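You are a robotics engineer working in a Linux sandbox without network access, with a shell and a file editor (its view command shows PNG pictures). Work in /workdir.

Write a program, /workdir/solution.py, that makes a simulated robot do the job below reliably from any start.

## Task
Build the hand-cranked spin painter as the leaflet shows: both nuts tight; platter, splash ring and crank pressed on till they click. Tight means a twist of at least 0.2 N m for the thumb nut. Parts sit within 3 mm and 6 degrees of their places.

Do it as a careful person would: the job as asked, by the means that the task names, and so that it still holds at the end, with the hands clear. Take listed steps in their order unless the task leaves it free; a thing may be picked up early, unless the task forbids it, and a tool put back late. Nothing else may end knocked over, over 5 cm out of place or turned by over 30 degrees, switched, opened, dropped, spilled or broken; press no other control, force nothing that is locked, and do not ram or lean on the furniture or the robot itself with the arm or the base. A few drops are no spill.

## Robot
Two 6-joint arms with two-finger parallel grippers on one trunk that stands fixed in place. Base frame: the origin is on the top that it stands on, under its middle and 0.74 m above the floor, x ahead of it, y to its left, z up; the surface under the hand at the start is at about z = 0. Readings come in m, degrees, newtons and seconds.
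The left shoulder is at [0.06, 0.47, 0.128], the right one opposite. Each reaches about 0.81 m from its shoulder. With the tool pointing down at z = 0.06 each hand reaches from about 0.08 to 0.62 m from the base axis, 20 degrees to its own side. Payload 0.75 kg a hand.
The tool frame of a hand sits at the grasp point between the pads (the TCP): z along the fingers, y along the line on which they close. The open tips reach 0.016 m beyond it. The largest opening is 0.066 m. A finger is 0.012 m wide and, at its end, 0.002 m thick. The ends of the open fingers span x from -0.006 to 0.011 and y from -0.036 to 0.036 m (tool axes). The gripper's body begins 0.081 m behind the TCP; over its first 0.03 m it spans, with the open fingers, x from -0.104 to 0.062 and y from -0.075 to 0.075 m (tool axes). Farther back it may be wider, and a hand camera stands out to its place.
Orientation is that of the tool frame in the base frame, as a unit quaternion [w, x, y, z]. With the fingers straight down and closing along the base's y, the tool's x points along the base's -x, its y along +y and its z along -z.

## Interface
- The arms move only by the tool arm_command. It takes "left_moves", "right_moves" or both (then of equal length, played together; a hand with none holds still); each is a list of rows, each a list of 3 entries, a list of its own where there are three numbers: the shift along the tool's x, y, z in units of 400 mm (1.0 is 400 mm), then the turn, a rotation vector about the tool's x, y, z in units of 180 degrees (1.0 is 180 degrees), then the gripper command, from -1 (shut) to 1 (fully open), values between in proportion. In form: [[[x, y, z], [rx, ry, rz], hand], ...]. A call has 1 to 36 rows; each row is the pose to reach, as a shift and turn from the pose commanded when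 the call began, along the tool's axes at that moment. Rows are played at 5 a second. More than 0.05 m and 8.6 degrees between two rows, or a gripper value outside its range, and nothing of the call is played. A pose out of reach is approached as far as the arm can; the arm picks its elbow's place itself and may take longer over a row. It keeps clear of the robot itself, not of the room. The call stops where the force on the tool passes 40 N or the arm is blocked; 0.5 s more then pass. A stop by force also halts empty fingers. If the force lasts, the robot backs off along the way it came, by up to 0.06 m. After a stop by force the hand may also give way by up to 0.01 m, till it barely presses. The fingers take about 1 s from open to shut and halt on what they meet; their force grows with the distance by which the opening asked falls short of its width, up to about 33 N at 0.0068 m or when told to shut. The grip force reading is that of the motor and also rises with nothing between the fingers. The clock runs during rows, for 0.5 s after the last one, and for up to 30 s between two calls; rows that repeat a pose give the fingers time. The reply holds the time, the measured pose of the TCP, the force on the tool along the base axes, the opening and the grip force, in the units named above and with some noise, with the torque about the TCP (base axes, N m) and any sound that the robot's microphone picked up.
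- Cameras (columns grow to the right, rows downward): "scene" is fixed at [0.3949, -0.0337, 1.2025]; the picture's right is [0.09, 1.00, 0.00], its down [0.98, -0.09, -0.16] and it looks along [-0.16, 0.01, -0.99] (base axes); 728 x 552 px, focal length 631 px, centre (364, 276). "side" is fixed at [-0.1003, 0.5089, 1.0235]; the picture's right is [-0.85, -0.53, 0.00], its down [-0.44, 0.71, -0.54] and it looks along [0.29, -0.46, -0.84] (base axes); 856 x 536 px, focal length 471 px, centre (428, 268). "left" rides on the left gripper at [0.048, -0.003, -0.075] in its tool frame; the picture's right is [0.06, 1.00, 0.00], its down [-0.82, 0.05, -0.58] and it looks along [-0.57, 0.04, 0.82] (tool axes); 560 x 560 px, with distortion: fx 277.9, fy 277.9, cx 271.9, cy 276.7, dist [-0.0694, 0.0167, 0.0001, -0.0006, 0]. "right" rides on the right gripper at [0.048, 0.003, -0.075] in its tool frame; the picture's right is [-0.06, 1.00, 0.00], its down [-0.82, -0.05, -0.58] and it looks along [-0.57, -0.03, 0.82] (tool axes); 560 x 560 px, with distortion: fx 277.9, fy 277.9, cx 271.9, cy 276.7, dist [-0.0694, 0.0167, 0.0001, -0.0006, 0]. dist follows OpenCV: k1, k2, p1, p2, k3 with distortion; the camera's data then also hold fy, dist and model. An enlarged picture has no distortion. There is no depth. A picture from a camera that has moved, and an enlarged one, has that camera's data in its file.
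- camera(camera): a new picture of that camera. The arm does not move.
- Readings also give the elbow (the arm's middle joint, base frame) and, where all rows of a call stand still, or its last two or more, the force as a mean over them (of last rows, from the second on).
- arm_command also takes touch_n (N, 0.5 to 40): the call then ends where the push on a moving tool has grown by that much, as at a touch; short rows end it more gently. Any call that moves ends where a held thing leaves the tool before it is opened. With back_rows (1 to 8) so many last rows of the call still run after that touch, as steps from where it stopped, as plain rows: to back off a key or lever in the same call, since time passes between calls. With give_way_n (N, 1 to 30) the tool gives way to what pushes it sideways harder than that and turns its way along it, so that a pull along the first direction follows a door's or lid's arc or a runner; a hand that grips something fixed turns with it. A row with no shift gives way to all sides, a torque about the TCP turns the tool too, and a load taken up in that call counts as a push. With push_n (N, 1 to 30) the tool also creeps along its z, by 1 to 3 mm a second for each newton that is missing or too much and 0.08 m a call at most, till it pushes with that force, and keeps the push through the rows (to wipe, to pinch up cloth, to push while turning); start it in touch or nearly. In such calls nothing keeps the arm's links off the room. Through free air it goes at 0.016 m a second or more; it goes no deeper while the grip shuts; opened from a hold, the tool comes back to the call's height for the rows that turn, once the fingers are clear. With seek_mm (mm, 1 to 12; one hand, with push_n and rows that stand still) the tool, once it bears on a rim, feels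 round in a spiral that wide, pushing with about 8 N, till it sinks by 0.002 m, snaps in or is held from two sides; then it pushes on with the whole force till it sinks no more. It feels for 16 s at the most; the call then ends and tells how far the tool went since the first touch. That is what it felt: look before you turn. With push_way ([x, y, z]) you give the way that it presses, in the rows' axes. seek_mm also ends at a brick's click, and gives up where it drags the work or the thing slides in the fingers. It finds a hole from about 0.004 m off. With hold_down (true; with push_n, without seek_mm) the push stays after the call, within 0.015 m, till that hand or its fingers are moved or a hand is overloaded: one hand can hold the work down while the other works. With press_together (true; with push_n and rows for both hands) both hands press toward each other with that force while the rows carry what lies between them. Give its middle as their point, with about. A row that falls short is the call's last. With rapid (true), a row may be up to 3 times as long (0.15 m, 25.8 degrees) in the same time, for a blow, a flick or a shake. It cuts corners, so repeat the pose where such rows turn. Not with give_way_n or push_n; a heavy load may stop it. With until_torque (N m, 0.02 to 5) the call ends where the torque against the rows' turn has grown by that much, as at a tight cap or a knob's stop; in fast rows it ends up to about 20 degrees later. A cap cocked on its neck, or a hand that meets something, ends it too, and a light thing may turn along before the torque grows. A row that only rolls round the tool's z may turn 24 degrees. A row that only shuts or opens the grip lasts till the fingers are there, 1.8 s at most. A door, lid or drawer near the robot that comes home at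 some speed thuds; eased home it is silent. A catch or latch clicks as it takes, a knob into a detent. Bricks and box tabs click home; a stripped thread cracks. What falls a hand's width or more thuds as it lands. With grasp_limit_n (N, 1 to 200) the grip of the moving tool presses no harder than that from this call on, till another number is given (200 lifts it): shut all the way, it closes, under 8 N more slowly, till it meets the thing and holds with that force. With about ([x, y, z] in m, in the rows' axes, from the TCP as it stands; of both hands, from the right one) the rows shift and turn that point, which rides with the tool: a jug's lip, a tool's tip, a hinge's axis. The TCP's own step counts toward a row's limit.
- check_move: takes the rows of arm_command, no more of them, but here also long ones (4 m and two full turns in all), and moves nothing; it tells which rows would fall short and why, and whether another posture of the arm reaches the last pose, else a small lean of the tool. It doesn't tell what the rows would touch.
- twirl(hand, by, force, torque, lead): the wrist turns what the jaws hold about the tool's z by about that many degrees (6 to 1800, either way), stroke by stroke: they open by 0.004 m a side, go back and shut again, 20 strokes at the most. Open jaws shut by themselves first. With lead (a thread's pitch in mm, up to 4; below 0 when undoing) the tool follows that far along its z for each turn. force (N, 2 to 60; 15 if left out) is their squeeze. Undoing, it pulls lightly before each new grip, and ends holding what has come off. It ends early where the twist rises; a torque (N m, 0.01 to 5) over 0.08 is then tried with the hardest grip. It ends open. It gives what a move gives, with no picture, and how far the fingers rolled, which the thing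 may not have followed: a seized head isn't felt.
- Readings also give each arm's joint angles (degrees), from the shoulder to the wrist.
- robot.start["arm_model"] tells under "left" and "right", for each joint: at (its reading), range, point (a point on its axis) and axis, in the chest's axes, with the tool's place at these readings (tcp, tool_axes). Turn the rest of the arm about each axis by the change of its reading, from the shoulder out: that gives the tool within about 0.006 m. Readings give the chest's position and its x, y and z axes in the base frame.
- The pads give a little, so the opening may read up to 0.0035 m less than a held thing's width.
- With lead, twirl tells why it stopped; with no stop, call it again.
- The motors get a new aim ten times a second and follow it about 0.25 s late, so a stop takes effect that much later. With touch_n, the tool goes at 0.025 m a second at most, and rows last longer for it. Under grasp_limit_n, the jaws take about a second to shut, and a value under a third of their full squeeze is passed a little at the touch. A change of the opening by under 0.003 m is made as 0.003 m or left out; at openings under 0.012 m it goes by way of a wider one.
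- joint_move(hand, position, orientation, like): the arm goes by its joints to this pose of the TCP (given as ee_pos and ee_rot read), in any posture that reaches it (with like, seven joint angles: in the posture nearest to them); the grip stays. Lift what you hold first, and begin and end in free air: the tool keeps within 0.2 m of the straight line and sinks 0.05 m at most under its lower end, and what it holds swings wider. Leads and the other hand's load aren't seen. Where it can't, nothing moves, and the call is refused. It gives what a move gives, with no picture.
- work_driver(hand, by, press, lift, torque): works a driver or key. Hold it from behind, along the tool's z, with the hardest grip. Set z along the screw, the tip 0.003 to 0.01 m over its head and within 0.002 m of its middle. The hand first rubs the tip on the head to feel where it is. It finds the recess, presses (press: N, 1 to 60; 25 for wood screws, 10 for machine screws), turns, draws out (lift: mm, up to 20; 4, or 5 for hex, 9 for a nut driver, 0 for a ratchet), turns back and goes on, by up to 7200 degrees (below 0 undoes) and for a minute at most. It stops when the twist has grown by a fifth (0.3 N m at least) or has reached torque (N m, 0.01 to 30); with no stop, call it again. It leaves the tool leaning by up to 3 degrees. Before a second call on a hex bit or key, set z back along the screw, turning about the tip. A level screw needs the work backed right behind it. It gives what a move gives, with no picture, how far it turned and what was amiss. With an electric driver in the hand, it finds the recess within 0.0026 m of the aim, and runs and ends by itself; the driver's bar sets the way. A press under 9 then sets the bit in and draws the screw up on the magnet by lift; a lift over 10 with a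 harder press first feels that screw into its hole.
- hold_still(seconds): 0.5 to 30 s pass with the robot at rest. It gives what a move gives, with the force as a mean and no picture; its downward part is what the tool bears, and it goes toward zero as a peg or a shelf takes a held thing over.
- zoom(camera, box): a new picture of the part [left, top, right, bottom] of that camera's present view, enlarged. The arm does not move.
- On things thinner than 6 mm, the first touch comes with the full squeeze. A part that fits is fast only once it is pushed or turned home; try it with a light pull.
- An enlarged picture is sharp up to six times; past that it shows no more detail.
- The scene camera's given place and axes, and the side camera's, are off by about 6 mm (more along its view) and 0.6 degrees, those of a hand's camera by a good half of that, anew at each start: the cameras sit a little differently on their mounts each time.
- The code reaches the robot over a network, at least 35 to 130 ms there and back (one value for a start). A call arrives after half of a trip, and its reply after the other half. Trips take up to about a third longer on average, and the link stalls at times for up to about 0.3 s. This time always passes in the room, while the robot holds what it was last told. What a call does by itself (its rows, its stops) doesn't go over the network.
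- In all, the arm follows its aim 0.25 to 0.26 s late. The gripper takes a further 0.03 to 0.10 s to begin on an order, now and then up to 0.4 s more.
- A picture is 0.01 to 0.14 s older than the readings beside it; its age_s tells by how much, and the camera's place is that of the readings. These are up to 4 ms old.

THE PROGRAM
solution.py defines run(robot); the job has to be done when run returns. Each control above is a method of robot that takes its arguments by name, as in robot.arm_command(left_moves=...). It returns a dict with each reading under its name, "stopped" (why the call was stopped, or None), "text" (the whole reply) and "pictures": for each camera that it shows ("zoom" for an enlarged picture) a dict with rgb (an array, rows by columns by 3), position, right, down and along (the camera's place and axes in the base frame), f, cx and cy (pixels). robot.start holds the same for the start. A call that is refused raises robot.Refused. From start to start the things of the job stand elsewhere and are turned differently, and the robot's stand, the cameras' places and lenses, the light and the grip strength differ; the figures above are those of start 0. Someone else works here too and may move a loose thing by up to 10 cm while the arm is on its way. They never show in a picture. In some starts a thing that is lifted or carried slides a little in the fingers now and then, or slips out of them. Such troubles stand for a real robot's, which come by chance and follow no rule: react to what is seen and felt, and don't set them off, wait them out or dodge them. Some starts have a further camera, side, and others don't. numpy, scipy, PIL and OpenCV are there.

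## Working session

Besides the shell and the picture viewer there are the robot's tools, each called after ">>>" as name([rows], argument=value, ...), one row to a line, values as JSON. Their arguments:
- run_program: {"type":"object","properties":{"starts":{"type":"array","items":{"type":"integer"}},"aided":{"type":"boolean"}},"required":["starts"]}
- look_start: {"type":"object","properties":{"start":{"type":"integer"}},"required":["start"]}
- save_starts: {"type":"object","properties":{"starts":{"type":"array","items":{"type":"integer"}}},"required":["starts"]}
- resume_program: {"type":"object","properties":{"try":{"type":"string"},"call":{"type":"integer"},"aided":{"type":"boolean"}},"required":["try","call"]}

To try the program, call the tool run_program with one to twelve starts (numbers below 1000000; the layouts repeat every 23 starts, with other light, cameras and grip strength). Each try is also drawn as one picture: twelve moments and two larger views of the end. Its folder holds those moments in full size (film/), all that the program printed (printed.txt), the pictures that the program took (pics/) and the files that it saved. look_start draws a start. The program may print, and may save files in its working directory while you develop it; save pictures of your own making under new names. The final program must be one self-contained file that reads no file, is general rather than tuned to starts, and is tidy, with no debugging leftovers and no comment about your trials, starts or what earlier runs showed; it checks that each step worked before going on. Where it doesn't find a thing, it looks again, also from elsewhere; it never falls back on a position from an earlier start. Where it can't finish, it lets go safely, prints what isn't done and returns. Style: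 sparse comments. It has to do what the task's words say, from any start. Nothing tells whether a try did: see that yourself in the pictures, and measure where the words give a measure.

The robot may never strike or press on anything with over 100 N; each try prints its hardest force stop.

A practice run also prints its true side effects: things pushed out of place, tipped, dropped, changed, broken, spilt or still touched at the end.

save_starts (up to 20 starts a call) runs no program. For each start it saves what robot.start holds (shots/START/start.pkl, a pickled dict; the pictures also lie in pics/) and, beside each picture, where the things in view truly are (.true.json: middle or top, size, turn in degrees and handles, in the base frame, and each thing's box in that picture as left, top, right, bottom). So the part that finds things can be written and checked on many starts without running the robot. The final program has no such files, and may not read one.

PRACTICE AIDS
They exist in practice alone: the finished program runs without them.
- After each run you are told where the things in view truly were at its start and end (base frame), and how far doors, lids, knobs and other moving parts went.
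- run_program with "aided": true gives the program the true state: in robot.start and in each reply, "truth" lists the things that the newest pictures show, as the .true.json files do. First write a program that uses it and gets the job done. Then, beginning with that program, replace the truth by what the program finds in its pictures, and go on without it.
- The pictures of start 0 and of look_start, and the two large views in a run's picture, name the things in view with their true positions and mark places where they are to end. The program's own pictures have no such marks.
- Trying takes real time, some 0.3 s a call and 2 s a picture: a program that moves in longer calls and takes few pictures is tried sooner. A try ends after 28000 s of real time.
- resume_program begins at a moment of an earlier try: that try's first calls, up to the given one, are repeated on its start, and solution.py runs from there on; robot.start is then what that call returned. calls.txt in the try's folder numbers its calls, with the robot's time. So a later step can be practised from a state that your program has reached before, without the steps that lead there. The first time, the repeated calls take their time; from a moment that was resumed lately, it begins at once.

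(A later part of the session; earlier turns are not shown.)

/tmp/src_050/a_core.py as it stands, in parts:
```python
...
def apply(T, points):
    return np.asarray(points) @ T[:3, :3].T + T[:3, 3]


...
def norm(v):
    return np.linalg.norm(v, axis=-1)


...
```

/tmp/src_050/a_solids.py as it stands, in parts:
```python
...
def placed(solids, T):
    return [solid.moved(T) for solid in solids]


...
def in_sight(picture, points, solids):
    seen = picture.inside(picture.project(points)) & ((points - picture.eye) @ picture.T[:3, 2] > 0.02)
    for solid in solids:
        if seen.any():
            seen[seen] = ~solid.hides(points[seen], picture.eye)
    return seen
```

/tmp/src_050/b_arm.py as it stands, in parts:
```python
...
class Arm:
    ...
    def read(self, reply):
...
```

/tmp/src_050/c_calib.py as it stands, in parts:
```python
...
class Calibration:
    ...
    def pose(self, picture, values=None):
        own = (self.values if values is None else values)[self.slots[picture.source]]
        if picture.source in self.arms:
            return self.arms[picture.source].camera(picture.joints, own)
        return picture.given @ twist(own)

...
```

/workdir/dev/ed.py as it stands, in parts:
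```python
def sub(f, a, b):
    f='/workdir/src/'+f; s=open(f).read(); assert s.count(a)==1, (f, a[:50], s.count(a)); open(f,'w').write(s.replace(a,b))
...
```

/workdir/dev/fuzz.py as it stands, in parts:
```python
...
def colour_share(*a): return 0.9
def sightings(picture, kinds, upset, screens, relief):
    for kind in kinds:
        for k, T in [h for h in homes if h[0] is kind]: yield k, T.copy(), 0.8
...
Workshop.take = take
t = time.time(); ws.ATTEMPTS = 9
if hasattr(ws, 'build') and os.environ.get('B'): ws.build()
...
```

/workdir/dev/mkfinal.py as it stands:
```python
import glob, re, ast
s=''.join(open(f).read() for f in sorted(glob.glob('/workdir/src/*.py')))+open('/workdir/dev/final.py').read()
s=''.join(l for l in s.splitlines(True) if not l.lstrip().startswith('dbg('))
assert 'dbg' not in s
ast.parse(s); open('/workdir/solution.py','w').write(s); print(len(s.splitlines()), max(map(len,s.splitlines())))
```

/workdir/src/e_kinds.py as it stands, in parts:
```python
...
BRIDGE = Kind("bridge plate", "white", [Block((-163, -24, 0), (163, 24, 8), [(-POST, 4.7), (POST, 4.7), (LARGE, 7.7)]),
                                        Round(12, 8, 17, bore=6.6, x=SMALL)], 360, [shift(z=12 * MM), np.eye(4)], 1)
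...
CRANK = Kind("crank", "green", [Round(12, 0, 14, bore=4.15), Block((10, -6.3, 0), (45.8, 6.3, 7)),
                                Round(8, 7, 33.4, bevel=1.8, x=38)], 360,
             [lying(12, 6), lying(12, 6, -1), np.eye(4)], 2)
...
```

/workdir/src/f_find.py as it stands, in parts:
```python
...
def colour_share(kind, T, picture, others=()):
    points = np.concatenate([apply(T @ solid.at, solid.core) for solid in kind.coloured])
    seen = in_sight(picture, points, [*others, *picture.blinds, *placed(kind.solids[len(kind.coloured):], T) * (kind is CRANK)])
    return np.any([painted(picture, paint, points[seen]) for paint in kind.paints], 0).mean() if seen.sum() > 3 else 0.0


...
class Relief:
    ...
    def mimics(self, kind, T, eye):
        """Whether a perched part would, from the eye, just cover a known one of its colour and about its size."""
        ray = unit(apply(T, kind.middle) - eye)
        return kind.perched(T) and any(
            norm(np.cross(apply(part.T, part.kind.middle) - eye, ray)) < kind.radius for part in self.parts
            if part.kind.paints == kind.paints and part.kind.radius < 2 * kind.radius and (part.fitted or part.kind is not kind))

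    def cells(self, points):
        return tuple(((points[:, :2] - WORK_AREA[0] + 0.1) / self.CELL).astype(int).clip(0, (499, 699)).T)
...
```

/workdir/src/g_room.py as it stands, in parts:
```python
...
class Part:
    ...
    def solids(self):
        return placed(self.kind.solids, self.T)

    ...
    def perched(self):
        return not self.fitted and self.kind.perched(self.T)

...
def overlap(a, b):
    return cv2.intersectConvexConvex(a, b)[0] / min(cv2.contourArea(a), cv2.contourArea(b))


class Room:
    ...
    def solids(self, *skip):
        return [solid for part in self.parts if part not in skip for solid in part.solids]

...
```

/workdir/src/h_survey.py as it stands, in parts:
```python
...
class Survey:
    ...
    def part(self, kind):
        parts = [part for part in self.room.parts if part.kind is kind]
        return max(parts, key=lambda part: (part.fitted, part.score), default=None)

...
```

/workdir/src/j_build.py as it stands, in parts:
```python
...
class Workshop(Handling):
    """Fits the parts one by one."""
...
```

```bash
cd /workdir/dev; sed -i 's/def sightings(picture, kinds, upset, screens, relief):/def sightings(picture, kinds, upset, screens, relief, hints):/' fuzz.py; python mkfinal.py; python names.py; cat mainslip.py; cat inject.py | head -80; cat devwrap.py; cat lib.py; (timeout 500 python fuzz.py 047_start26 0 1 0.02 2>&1 | tail -40)
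```

```text
2225 129
undefined set()
attrs set()
unused {'run'}

_SEAT, _PLAN, _WS, _LEFT = [None], {}, [None], [None]
_getattr = Recorder.__getattr__
def _slipattr(s, name):
    call = _getattr(s, name)
    if name != 'arm_command': return call
    def wrapped(**kw):
        ws = _WS[0]
        if not (ws and ws.held and _SEAT[0] in _PLAN): return call(**kw)
        key = [k for k in kw if k.endswith('_moves')][0]; rows = kw[key]
        if _PLAN[_SEAT[0]] >= len(rows):
            _PLAN[_SEAT[0]] -= len(rows); return call(**kw)
        k = _PLAN.pop(_SEAT[0]); wide = ws.active.opening(min(ws.active.width + 0.008, 0.066))
        rows = rows[:k] + [[a, b, wide] for a, b, _ in (rows[k:] + rows[-1:] * 2)[:3]]
        call(**{key: rows[-36:]})
        r = call(**{key: [[[0, 0, 0], [0, 0, 0], wide]] * 4})
        if ws.active.tool(ws.active.q)[2, 3] > -1: r = call(**{key: [[[0, 0, 0], [0, 0, 0], -1.0]] * 3})
        ws.active.read(r); dbg('INJECT slip', ws.held.kind.name, pose(ws.carried), r[ws.active.side + '_grip_width'])
        return {**r, 'stopped': 'slip', 'text': 'the held thing left the tool'}
    return wrapped
Recorder.__getattr__ = _slipattr

def _flip(ws):
    room, arms = ws.room, ws.arms.values()
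    part = max([p for p in room.parts if p.kind is NUT and not p.fitted], key=lambda p: p.score, default=None)
    if part is None: return
    for rest in (NUT.falls[0], NUT.falls[1]):
        plans = [plan_carry(room, arms, part, part.T, spun(T, NUT.period), None, 60) for spot in free_spots(room, arms, part)[::2]
                 for T in spun(shift(*spot), 45 * DEG) @ rest]
        plans = sorted(filter(None, plans), key=lambda p: p.cost)
        if rest is NUT.falls[0]:
            plans = [p for p in plans[:12] if plan_carry(room, arms, part, p.goal, spun(flat(*p.goal[:2, 3]) @ NUT.falls[1], 0), None, 40)]
        if not plans: return dbg('INJECT flip impossible')
        ws.take(plans[0]); ws.set_down(plans[0].goal, plans[0].place.tool)
    dbg('INJECT flipped', pose(part.T)); part.T = flat(*part.T[:2, 3]); ws.upset.add(NUT)

def run(robot):
    seed = int(abs(robot.start['left_ee_pos'][0] * 1e4 + robot.start['right_ee_pos'][1] * 1e6 + robot.start['pictures']['scene']['f'] * 1e3))
    rng = np.random.default_rng(seed)
    robot = Recorder(robot); t = time.time(); k = -1
    if rng.random() < 0.4: robot.start = {**robot.start, "pictures": {k: v for k, v in robot.start["pictures"].items() if k != "side"}}
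    for k in rng.choice(18, 7, replace=False): _PLAN[int(k)] = int(rng.integers(2, 22))
    dbg('INJECT plan', _PLAN, list(robot.start['pictures']))
    try:
        ws = _WS[0] = Workshop(robot); ws.prepare(); ws.ATTEMPTS = 7
        for p in ws.room.parts: dbg(p.kind.name, pose(p.T), round(p.score, 2))
        for k in range(18):
            if k == 12 and 11 not in _PLAN and FLIP:
                _SEAT[0] = None
                try: _flip(ws)
                except Failed as e: dbg('INJECT flip failed', e); ws.regroup(SEATS[k])
            _SEAT[0] = k
            checkpoint(ws, k); dbg('==== seat', k, SEATS[k].kind.name, 'real', round(time.time() - t), 'clock', robot.t)
            try: ws.persist(SEATS[k])
            except Failed:
                print('GAVE UP', k); dbg('GAVE UP'); ws.withdraw(); ws.tried_seat = None; checkpoint(ws, 'g%d' % k)
                if k in (3, 4, 5, 8, 13, 14): raise
        checkpoint(ws, 18); ws.withdraw(); ws.overview(); print('done', robot.t, round(time.time() - t))
    except Exception:
        dbg(traceback.format_exc()); print(k, traceback.format_exc()[-80:]); checkpoint(ws, 'x')
    finally:
        robot.save()
FLIP = True

_DROPS = {COLLAR: [(40, 30, 0)], SMALL_GEAR: [(35, 15, 0)], SPACER: [(35, 55, 0), (25, 0, 0)], WASHER: [(25, 0, 0), (25, 0, 35)], PLATTER: [(25, 10, 0)],
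          NUT: [(30, 25, 0)], BRIDGE: [(25, 0, 0)], MEDIUM_GEAR: [(30, 15, 0)], CRANK: [(30, 0, 0)], RING: [(25, 0, 0)], CANVAS: [(30, 15, 0)]}
_lift = Handling.lift
_seen = set()
def _droplift(self, height):
    if sys._getframe(1).f_code.co_name == 'take' and _DROPS.get(self.held.kind) and _SEAT[0] not in _seen and self.held.T[2, 3] < 0.015:
        _seen.add(_SEAT[0]); h, tilt, side = _DROPS[self.held.kind].pop(0); arm = self.active
        _lift(self, h * MM); at = arm.tool() @ PINCH
        for sign in (1, -1):
            T = at @ shift(y=sign * side * MM) @ turn(1, sign * tilt * DEG) @ inv(PINCH); q = arm.joints(T)
            if reachable(q) and self.room.clearance(arm, q, arm.width, self.room.obstacles()) > 0.004:
                back = arm.q.copy(); arm.travel([q]); break
        else: back = None
        dbg('INJECT drop', self.held.kind.name, back is not None)
        arm.play([arm.aim] * 3, 1.0); _lift(self, 50 * MM)
        if back is not None: arm.travel([arm.joints(shift(z=0.05) @ arm.tool(back))])
        arm.play([arm.aim] * 3, -1.0)
        return
    _lift(self, height)
Handling.lift = _droplift
_SEAT = [None]
_persist = Workshop.persist
def _pp(self, seat): _SEAT[0] = seat; return _persist(self, seat)
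Workshop.persist = _pp

import pickle, time, sys, os, io, base64, zlib, traceback
np.set_printoptions(precision=2, suppress=True, linewidth=220)
_LOGF = None
_R = None
def dbg(*a):
    global _LOGF
    if _LOGF is None: _LOGF = open('dbg.txt', 'w')
    print(f'{_R.n if _R else 0:4d}', *a, file=_LOGF, flush=True)
def pose(T): return '[%.1f %.1f %.1f | %.1f tilt %.1f]' % (*(T[:3, 3] / MM), yaw_of(T) / DEG, np.arccos(np.clip(T[2, 2], -1, 1)) / DEG)
def six(d): return '(%.2f %.2f %.2f | %.2f %.2f %.2f)' % (*(d[:3] / MM), *(d[3:] / DEG))
def _named():
    out = {'K:' + k: v for k, v in globals().items() if isinstance(v, Kind)}
    out.update({'S:%d' % i: s for i, s in enumerate(SEATS)})
    out.update({'G:%s:%d' % (k.name, i): g for k, gs in GRIPS.items() for i, g in enumerate(gs)})
    out.update({'C:' + k: v for k, v in globals().items() if isinstance(v, type) and v.__module__ == Kind.__module__})
    out['robot'] = _R
    return out
def dumps(obj):
    ids = {id(v): k for k, v in _named().items() if v is not None}
    class P(pickle.Pickler):
        def persistent_id(s, o):
            if isinstance(o, np.ndarray) and o.ndim == 3 and o.shape[0] > 200 and o.shape[1] > 200: return 'none'
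            return ids.get(id(o))
    f = io.BytesIO(); P(f).dump(obj); return zlib.compress(f.getvalue())
def loads(b):
    named = _named()
    class U(pickle.Unpickler):
        def persistent_load(s, k): return named.get(k)
    return U(io.BytesIO(zlib.decompress(b))).load()
class Recorder:
    def __init__(s, robot):
        global _R
        _R = s
        s._r, s.start, s.Refused, s.log, s.n, s.npic = robot, robot.start, robot.Refused, [], 0, 0
        s.t = 0; s.fits = []; s.truths = []
    def __getattr__(s, name):
        def call(**kw):
            s.n += 1
            r = getattr(s._r, name)(**kw)
            s.t = r.get('time', s.t)
            if name in ('camera', 'zoom'):
                s.npic += 1
                if 'truth' in r: s.truths.append((s.n, s.npic, r['truth']))
            s.log.append((name, kw, {k: v for k, v in r.items() if k not in ('pictures', 'truth')}))
            ex = [x for x in r['text'].split('\n') if not x.startswith(('left_', 'right_', 'chest', 'time', 'left joints', 'right joints', 'taken', 'hardest', 'stops so')) and 'of its own' not in x]
            if ex and name not in ('camera', 'zoom', 'check_move'): dbg(f'   [{name}]', ' | '.join(ex)[:400])
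            return r
        return call
    def save(s):
        pickle.dump(({k: v for k, v in s.start.items() if k != 'pictures'}, s.log), open('log.pkl', 'wb'))
        pickle.dump(s.truths, open('truths.pkl', 'wb'))
        open('fits.pkl', 'wb').write(dumps(s.fits))
def checkpoint(ws, tag):
    views, links = ws.calibration.views, ws.calibration.links
    ws.calibration.views, ws.calibration.links = [], []
    open(f'ck_{tag}_{_R.n}.pkl', 'wb').write(dumps(ws))
    ws.calibration.views, ws.calibration.links = views, links
_pic_init = Picture.__init__
def _pi(self, *a):
    _pic_init(self, *a); self.no = _R.npic if _R else 0; self.call = _R.n if _R else 0
Picture.__init__ = _pi
_match = match
def match(solids, T, picture, spread, pivot=None, others=()):
    out = _match(solids, T, picture, spread, pivot, others)
    f = sys._getframe(1); names = []
    while f: names.append(f.f_code.co_name); f = f.f_back
    if _R and 'sightings' not in names:
        bare = copy.copy(picture); bare.rgb = None; bare.__dict__.pop('tones', None)
        if 'find_work' in names: return out
        _R.fits.append(dict(by=names[:3], solids=solids, T=T, picture=bare, spread=spread, pivot=pivot, others=others, out=out))
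        dbg('      fit', len(_R.fits) - 1, names[0] if names[0] != 'judge' else names[1], 'pic', picture.no, six(difference(out[0], T)), '%.2f' % out[1])
    return out
import sys, glob, json, pickle, os
from PIL import Image
for _f in sorted(glob.glob('/workdir/src/*.py')): exec(compile(open(_f).read(), _f, 'exec'))
np.set_printoptions(precision=2, suppress=True, linewidth=220)
def loadpic(f, source=None):
    d = json.load(open(f[:-4] + '.json')); d['rgb'] = np.array(Image.open(f).convert('RGB')); return d
class FakeRobot:
    def __init__(s, run):
        s.start, s.log = pickle.load(open(run + '/log.pkl', 'rb'))
        s.start['pictures'] = {f.split('_')[-1][:-4]: loadpic(f) for f in glob.glob(run + '/pics/000_*.png')}
def picfiles(run):
    return [f for f in sorted(glob.glob(run + '/pics/*.png'), key=lambda f: int(f.split('/')[-1].split('_')[0])) if not f.split('/')[-1].startswith('000_')]
from mont import mont
def unpack(d):
    p = Picture.__new__(Picture); p.__dict__.update(d); return p
def loadviews(run):
    out, arms = pickle.load(open(run + '/views.pkl', 'rb'))
    return [(n, unpack(d)) for n, d in out], arms
def replay(run, n=None):
    """pictures of a run, in order, with joints"""
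    rb = FakeRobot(run); arms = {s: Arm(rb, s) for s in ('left', 'right')}; fs = iter(picfiles(run)); out = []; last = rb.start
    for i, (name, kw, r) in enumerate(rb.log):
        if name in ('camera', 'zoom'):
            p = Picture(loadpic(next(fs)), kw['camera']); p.call = i + 1
            if p.source in arms:
                a = arms[p.source]; p.joints = a.solve(p.given @ inv(a.mount)); p.masks = placed(fingers(last[p.source + '_grip_width']), inv(a.mount))
            out.append(p)
            if n and len(out) >= n: break
        else: last = r
    return rb, arms, out
def overlay(p,solids,others=(),scale=1,col=(0,255,255),im=None):
    if im is None: im=cv2.resize(p.rgb,None,fx=scale,fy=scale,interpolation=cv2.INTER_CUBIC)
    pts,_=outline(list(solids),p,others)
    for u in p.project(pts): cv2.circle(im,tuple(np.round(((u+.5)*scale-.5)*16).astype(int)),13,col,-1,cv2.LINE_AA,4)
    return im
KINDS=[*KIT,WASHER_REST,BRIDGE_REST]
dbg=print
KN={k.name:k for k in KINDS}; KN['spinner base']=BASE
def truth_pose(t):
    return flat(t['centre'][0],t['centre'][1],t['foot_top_z'][0],t['yaw']*DEG)
def loadpics(run):
    out=[]
    for d in pickle.load(open(run+'/pics.pkl','rb')):
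        p=unpack(d); p.masks=getattr(p,'masks',[]); out.append(p)
    return out
def crop(p,at,r,size=200):
    uv=p.project(np.array(at)); h=p.f*r/norm(np.array(at)-p.eye); s=size/(2*h)
    return cv2.warpAffine(p.rgb,np.float32([[s,0,size/2-s*uv[0]],[0,s,size/2-s*uv[1]]]),(size,size),flags=cv2.INTER_CUBIC)
def label(im,t):
    im=im.copy(); cv2.putText(im,t,(2,12),0,0.42,(0,0,0),3); cv2.putText(im,t,(2,12),0,0.42,(255,255,0),1); return im
def show(run,kind,T,r=None):
    ims=[]
    for k,p in enumerate(loadpics(run)):
        if in_sight(p,T[None,:3,3].copy(),[])[0]:
            U,sc=judge(kind,T,p,0.008); pts=np.concatenate([apply(U@s.at,s.core) for s in kind.coloured])
            t=np.median(sample(p.tones,p.project(pts)),0)-p.table
            ims.append(label(crop(p,T[:3,3],r or kind.radius*1.8),'%d %.2f %.2f|%.1f %.2f %.2f'%(k,sc,colour_share(kind,U,p),t.mean(),t[0]-t[1],t[1]-t[2])))
    return ims
exec(open('/workdir/dev/devwrap.py').read().split('_pic_init')[0]); dbg=print
def picfile(run, call):
    return None
def loadfits(run):
    run='/workdir/runs/'+run
    fits=loads(open(run+'/fits.pkl','rb').read()); files=picfiles(run)
    npic=max(f['picture'].no for f in fits)
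    log=pickle.load(open(run+'/log.pkl','rb'))[1]; total=sum(n in('camera','zoom') for n,_,_ in log)
    for f in fits:
        p=f['picture']
        if p.rgb is None:
            p.file=files[len(files)-total+p.no-1]; p.rgb=np.array(Image.open(p.file).convert('RGB')); p.__dict__.pop('tones',None)
    return fits
def viewfits(run, ids, out='v/f.png', cols=3, size=500, plain=False):
    fits=loadfits(run); ims=[]
    for i in ids:
        f=fits[i]; p=f['picture']; sc=size/p.rgb.shape[1]
        im=cv2.resize(p.rgb,None,fx=sc,fy=sc,interpolation=cv2.INTER_AREA if sc<1 else cv2.INTER_CUBIC)
        if not plain: im=overlay(p,placed(f['solids'],f['out'][0]),f['others'],sc,im=im)
        ims.append(label(im,'%d %s %.2f'%(i,f['by'][0],f['out'][1])))
    mont(ims,'/workdir/'+out,min(cols,len(ims)))
def loadck(run, tag):
    return loads(open(sorted(glob.glob(f'/workdir/runs/{run}/ck_{tag}_*.pkl'))[0],'rb').read())
def plot(series, title='', xr=(-1,1), yr=(-2,2), size=(380,300)):
    im=np.full((size[1],size[0],3),255,np.uint8); X=lambda x:int((x-xr[0])/(xr[1]-xr[0])*size[0]); Y=lambda y:int((yr[1]-y)/(yr[1]-yr[0])*size[1])
    for k in np.linspace(0,1,5):
        x=xr[0]+k*(xr[1]-xr[0]); y=yr[0]+k*(yr[1]-yr[0]); cv2.line(im,(X(x),0),(X(x),size[1]),(200,)*3); cv2.line(im,(0,Y(y)),(size[0],Y(y)),(200,)*3)
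    for (xs,ys),col in zip(series,((255,0,0),(0,0,255),(0,160,0),(200,130,0),(0,0,0),(200,0,200))):
        for x,y in zip(xs,ys): cv2.circle(im,(X(np.clip(x,*xr)),Y(np.clip(y,*yr))),2,col,-1)
    cv2.putText(im,f'{title} x{xr} y{yr}',(3,12),0,0.4,(0,0,0)); return im
class Knob(Round): pass
def shots(run, ws, first, last):
    """The pictures of these calls, posed with the calibration of a checkpoint."""
    d='/workdir/runs/'+run; log=pickle.load(open(d+'/log.pkl','rb'))[1]; files=picfiles(d)
    total=sum(n in('camera','zoom') for n,_,_ in log); fs=iter(files[len(files)-total:]); out=[]
    class R:
        def camera(s,camera): return {'pictures':{camera:s.data}}
        def zoom(s,camera,box): return {'pictures':{'zoom':s.data}}
    rb=ws.robot=R()
    for a in ws.arms.values(): a.robot=rb
    for i,(name,kw,r) in enumerate(log[:last]):
        if name in('camera','zoom'):
            f=next(fs)
            if i+1<first: continue
            rb.data=loadpic(f); c=kw['camera']
            if c in ws.arms: p=ws.arms[c].look(kw.get('box')); p.table=ws.tones[c]
            else: p=ws.fixed_view(c,kw.get('box'))
            p.call=i+1; out.append(p)
        elif i+1>first-30:
            for a in ws.arms.values():
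                if a.side+'_ee_pos' in r: a.read(r)
    return out
seat 0 37 1
seat 1 38 1
TROUBLE the axle collar has left the fingers  ['fit', 'bring', 'enter', 'feel']
axle collar: the axle collar has left the fingers
seat 2 47 3
seat 3 36 3
seat 4 36 4
TROUBLE the hand met something on its way down  ['fit', 'bring', 'take', 'take', 'approach']
large gear: the hand met something on its way down
seat 5 63 6
seat 6 67 7
TROUBLE the place of the long spacer is not seen  ['fit', 'bring', 'sight']
long spacer: the place of the long spacer is not seen
seat 7 67 8
TROUBLE the hand met something on its way down  ['fit', 'bring', 'take', 'take', 'approach']
bridge plate: the hand met something on its way down
seat 8 61 10
TROUBLE the hand met something on its way down  ['fit', 'bring', 'take', 'take', 'approach']
washer: the hand met something on its way down
seat 9 64 13
seat 10 33 14
TROUBLE the hand met something on its way down  ['fit', 'screw', 'regrip', 'approach']
thumb nut: the hand met something on its way down
seat 11 107 16
TROUBLE the thumb nut is not seen on its post  ['fit', 'screw', 'regrip']
thumb nut: the thumb nut is not seen on its post
seat 12 97 18
seat 13 35 18
seat 14 38 19
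seat 15 34 20
seat 16 48 21
seat 17 62 23
```

```bash
cd /workdir/dev; awk 'length>126{print FILENAME": "FNR": "length}' ../solution.py; for s in 2 3; do (timeout 280 python fuzz.py 047_start26 0 $s 0.05 2>&1 | grep -v "^seat\|^[a-z ]*: " | cut -c1-150 | sort | uniq -c | sort -rn | head -20) & done; wait
```

```text
../solution.py: 957: 128
../solution.py: 1062: 129
../solution.py: 2081: 127
      9 TROUBLE the bridge plate is not found  ['fit', 'bring', 'plan']
      2 TROUBLE the hand met something on its way down  ['fit', 'bring', 'enter', 'approach']
      1 TROUBLE the hand met something on its way down  ['regroup', 'free_hand', 'set_down', 'approach']
      1 TROUBLE the hand met something on its way down  ['fit', 'bring', 'take', 'take', 'approach']
      1 TROUBLE the axle collar has left the fingers  ['fit', 'bring', 'take', 'take', 'feel']
      1 GAVE UP 8 the bridge plate could not be fitted
      4 TROUBLE the hand met something on its way down  ['fit', 'bring', 'take', 'take', 'approach']
      1 TROUBLE the washer has left the fingers  ['fit', 'bring', 'enter', 'feel']
      1 TROUBLE the small blank canvas has left the fingers  ['fit', 'bring', 'sink', 'feel']
      1 TROUBLE the platter lies otherwise than it had seemed  ['fit', 'bring', 'take', 'take', 'inspect']
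      1 TROUBLE the platter has left the fingers  ['fit', 'bring', 'enter', 'feel']
      1 TROUBLE the place of the splash tub is not seen  ['fit', 'bring', 'sight']
      1 TROUBLE the medium gear has left the fingers  ['fit', 'bring', 'sink', 'feel']
      1 TROUBLE the hand met something on its way down  ['fit', 'screw', 'regrip', 'approach']
      1 TROUBLE the hand met something on its way down  ['fit', 'press_ring', 'approach']
      1 TROUBLE the hand met something on its way down  ['fit', 'bring', 'set_down', 'approach']
      1 TROUBLE the hand met something on its way down  ['fit', 'bring', 'enter', 'approach']
      1 TROUBLE the fingers missed the thumb nut  ['fit', 'screw', 'regrip']
```

```bash
cd /workdir/dev; for s in 2 3; do (V=1 timeout 280 python fuzz.py 047_start26 0 $s 0.05 > /tmp/fz$s.txt 2>&1) & done; wait; for s in 2 3; do grep -n "GAVE UP" /tmp/fz$s.txt; done; f=$(grep -l "GAVE UP" /tmp/fz2.txt /tmp/fz3.txt); awk '/^seat 7/{p=1} p' $f | grep -v "approach\|lower" | cut -c1-200 | head -50
```

```text
341:GAVE UP 8 the bridge plate could not be fitted
seat 7 44 10
TROUBLE the bridge plate is not found  ['fit', 'bring', 'plan']
bridge plate: the bridge plate is not found
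find_work (0.61 -0.26 0.00 | 0.00 0.00 0.16) 0.80 0.80 
TROUBLE the bridge plate is not found  ['fit', 'bring', 'plan']
bridge plate: the bridge plate is not found
find_work (-0.13 0.53 0.00 | 0.00 0.00 -0.06) 0.80 0.80 
TROUBLE the bridge plate is not found  ['fit', 'bring', 'plan']
bridge plate: the bridge plate is not found
find_work (-0.49 -0.10 0.00 | 0.00 0.00 -0.26) 0.80 0.80 
TROUBLE the bridge plate is not found  ['fit', 'bring', 'plan']
bridge plate: the bridge plate is not found
find_work (-0.16 -0.00 0.00 | 0.00 0.00 -0.31) 0.80 0.80 
TROUBLE the bridge plate is not found  ['fit', 'bring', 'plan']
bridge plate: the bridge plate is not found
find_work (0.18 -0.04 0.00 | 0.00 0.00 0.06) 0.80 0.80 
TROUBLE the bridge plate is not found  ['fit', 'bring', 'plan']
bridge plate: the bridge plate is not found
find_work (0.09 0.25 0.00 | 0.00 0.00 0.01) 0.80 0.80 
TROUBLE the bridge plate is not found  ['fit', 'bring', 'plan']
bridge plate: the bridge plate is not found
find_work (0.47 0.16 0.00 | 0.00 0.00 0.15) 0.80 0.80 
TROUBLE the bridge plate is not found  ['fit', 'bring', 'plan']
bridge plate: the bridge plate is not found
find_work (-0.58 0.48 0.00 | 0.00 0.00 -0.07) 0.80 0.80 
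TROUBLE the bridge plate is not found  ['fit', 'bring', 'plan']
bridge plate: the bridge plate is not found
GAVE UP 8 the bridge plate could not be fitted
```

```bash
cd /workdir/dev; grep -l "GAVE UP" /tmp/fz2.txt /tmp/fz3.txt; cat > /tmp/fzd.py <<'E'
src=open('/workdir/dev/fuzz.py').read()
src=src.replace("t = time.time(); ws.ATTEMPTS = 9","""
_ts=Workshop.take_stock
def ts(self,pictures,kinds):
    had=self.part(BRIDGE); _ts(self,pictures,kinds)
    if had and not self.part(BRIDGE):
        print('LOST',pose(had.T),had.score)
        for p in self.room.parts:
            o=overlap(p.footprint,had.footprint)
            if o>0: print('  ',p.kind.name,pose(p.T),p.score,p.fitted,o)
        sys.exit()
Workshop.take_stock=ts
t = time.time(); ws.ATTEMPTS = 9""")
exec(src)
E
for s in 2 3; do (timeout 280 python /tmp/fzd.py 047_start26 0 $s 0.05 2>&1 | grep -A8 LOST) & done; wait
```

```text
/tmp/fz2.txt
```

```bash
cd /workdir/dev; grep -n "TROUBLE\|^seat\|find_work\|^plan" /tmp/fz2.txt | cut -c1-170 | head -60; cat > /tmp/fzd.py <<'E'
src=open('/workdir/dev/fuzz.py').read()
src=src.replace("t = time.time(); ws.ATTEMPTS = 9","""
for p in ws.room.parts: print('HOME',p.kind.name,pose(p.T),p.score)
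sys.exit()
t = time.time(); ws.ATTEMPTS = 9""")
exec(src)
E
python /tmp/fzd.py 047_start26 0 2 0.05
```

```text
1:plan axle collar [422.4 -422.4 0.0 | 0.0 tilt 0.0] direct right 0.1 0.0 0.1 [  8.  14. 114.  -1.  50.  -3.] [ 68.  47.  53.  -1.  78. -38.] 
34:seat 0 37 1
35:plan axle collar [94.4 -29.2 0.0 | 0.0 tilt 0.0] direct left 0.5 0.5 0.0 [-87.  36.  76.   1.  66. -72.] [-66.  41.  65.   1.  73.   4.] 
68:seat 1 38 1
69:plan axle collar [47.2 -275.1 0.0 | 0.0 tilt 0.0] direct right 0.9 0.4 0.4 [ 97.  -6. 141.  -3.  52.  -3.] [61. 32. 81. -2. 75.  0.] 
79:TROUBLE the axle collar has left the fingers  ['fit', 'bring', 'take', 'take', 'feel']
81:find_work (-0.20 -0.25 0.00 | 0.00 0.00 0.24) 0.80 0.80 
82:plan axle collar [94.4 -29.2 0.0 | 0.0 tilt 0.0] direct right 0.8 0.8 0.0 [ 86.  26.  94.  -1.  58. 105.] [60. 25. 92. -1. 61. -0.] 
115:seat 2 69 3
116:plan small gear [315.1 -322.7 0.0 | -2.0 tilt 0.0] direct right 0.2 0.0 0.2 [ 31.   2. 129.  -1.  48.   7.] [ 68.  46.  51.  -1.  81. -53.] 
124:TROUBLE the hand met something on its way down  ['fit', 'bring', 'take', 'take', 'approach']
126:find_work (0.31 -0.26 0.00 | 0.00 0.00 -0.00) 0.80 0.80 
127:plan small gear [315.1 -322.7 0.0 | -2.0 tilt 0.0] direct right 0.2 0.0 0.2 [ 31.   1. 129.  -1.  48. -23.] [ 68.  46.  50.  -1.  82. -23.] 
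159:seat 3 66 4
160:plan medium gear [202.0 -428.3 0.0 | -3.3 tilt 0.0] direct right 0.1 0.0 0.1 [ 18. -27. 157.  -1.  49.  -5.] [65. 36. 68. -1. 73. 12.] 
175:TROUBLE the hand met something on its way down  ['fit', 'bring', 'enter', 'approach']
188:find_work (-0.43 0.13 0.00 | 0.00 0.00 -40.21) 0.80 0.20 
190:seat 4 53 7
191:plan large gear [461.8 -243.5 0.0 | -2.4 tilt 0.0] direct right 0.1 0.0 0.1 [30. 28. 89. -1. 62.  1.] [66. 22. 93. -1. 63. 16.] 
208:TROUBLE the hand met something on its way down  ['fit', 'bring', 'enter', 'approach']
217:TROUBLE the hand met something on its way down  ['regroup', 'free_hand', 'set_down', 'approach']
230:find_work (-0.85 0.30 0.00 | 0.00 0.00 -40.24) 0.80 0.20 
232:seat 5 63 9
233:plan long spacer [343.9 -252.5 0.0 | 0.0 tilt 0.0] direct right 3.6 1.8 1.8 [ 37.   1. 131.   5.  27.  -9.] [55. 41. 62. -5. 55. 17.] 
273:seat 6 45 9
274:plan long spacer [250.5 -272.0 0.0 | 0.0 tilt 0.0] direct right 0.0 0.0 0.0 [ 47.  -2. 132.  -1.  48.   6.] [80. 20. 97. -1. 62. 39.] 
314:seat 7 44 10
315:TROUBLE the bridge plate is not found  ['fit', 'bring', 'plan']
317:find_work (0.61 -0.26 0.00 | 0.00 0.00 0.16) 0.80 0.80 
318:TROUBLE the bridge plate is not found  ['fit', 'bring', 'plan']
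320:find_work (-0.13 0.53 0.00 | 0.00 0.00 -0.06) 0.80 0.80 
321:TROUBLE the bridge plate is not found  ['fit', 'bring', 'plan']
323:find_work (-0.49 -0.10 0.00 | 0.00 0.00 -0.26) 0.80 0.80 
324:TROUBLE the bridge plate is not found  ['fit', 'bring', 'plan']
326:find_work (-0.16 -0.00 0.00 | 0.00 0.00 -0.31) 0.80 0.80 
327:TROUBLE the bridge plate is not found  ['fit', 'bring', 'plan']
329:find_work (0.18 -0.04 0.00 | 0.00 0.00 0.06) 0.80 0.80 
330:TROUBLE the bridge plate is not found  ['fit', 'bring', 'plan']
332:find_work (0.09 0.25 0.00 | 0.00 0.00 0.01) 0.80 0.80 
333:TROUBLE the bridge plate is not found  ['fit', 'bring', 'plan']
335:find_work (0.47 0.16 0.00 | 0.00 0.00 0.15) 0.80 0.80 
336:TROUBLE the bridge plate is not found  ['fit', 'bring', 'plan']
338:find_work (-0.58 0.48 0.00 | 0.00 0.00 -0.07) 0.80 0.80 
339:TROUBLE the bridge plate is not found  ['fit', 'bring', 'plan']Traceback (most recent call last):
  File "/tmp/fzd.py", line 6, in <module>
    exec(src)
    ~~~~^^^^^
  File "<string>", line 3, in <module>
  File "<string>", line 13, in <module>
ModuleNotFoundError: No module named 'mont'
```

```bash
cd /workdir/dev; cat > /tmp/p.py <<'E'
from ed import *
sub('f_find.py','''    seen = in_sight(picture, points, [*others, *picture.blinds, *placed(kind.solids[len(kind.coloured):], T) * (kind is CRANK)])
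''','''    knob = placed(kind.solids[len(kind.coloured):], T) if kind is CRANK else []
    seen = in_sight(picture, points, [*others, *picture.blinds, *knob])
''')
sub('f_find.py','''        return kind.perched(T) and any(
            norm(np.cross(apply(part.T, part.kind.middle) - eye, ray)) < kind.radius for part in self.parts
            if part.kind.paints == kind.paints and part.kind.radius < 2 * kind.radius and (part.fitted or part.kind is not kind))
''','''        return kind.perched(T) and any(
            norm(np.cross(apply(part.T, part.kind.middle) - eye, ray)) < kind.radius for part in self.parts
            if part.kind.paints == kind.paints and part.kind.radius < 2 * kind.radius
            and (part.fitted or part.kind is not kind))
''')
E
cat ed.py; PYTHONPATH=.:$PYTHONPATH python /tmp/p.py
python - <<'E'
s=open('/workdir/dev/mainslip.py').read()
s=s.replace("for k in rng.choice(18, 7, replace=False):","for k in [*rng.choice([0,1,2,3,4,5,6,7,9,10], 2, replace=False), *(11 + rng.choice(7, 5, replace=False))]:")
s=s.replace("ws.ATTEMPTS = 7","ws.ATTEMPTS = 8")
open('/workdir/dev/mainslip.py','w').write(s)
E
M=mainslip python mk.py; python names.py; cp -r ../src /tmp/src_052
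```

```text
def sub(f, a, b):
    f='/workdir/src/'+f; s=open(f).read(); assert s.count(a)==1, (f, a[:50], s.count(a)); open(f,'w').write(s.replace(a,b))
def between(f, a, b, new):
    f='/workdir/src/'+f; s=open(f).read(); i=s.index(a); j=s.index(b,i) if b else len(s); open(f,'w').write(s[:i]+new+s[j:])
undefined set()
attrs set()
unused {'persistent_id', 'run', 'loads', 'persistent_load'}
```

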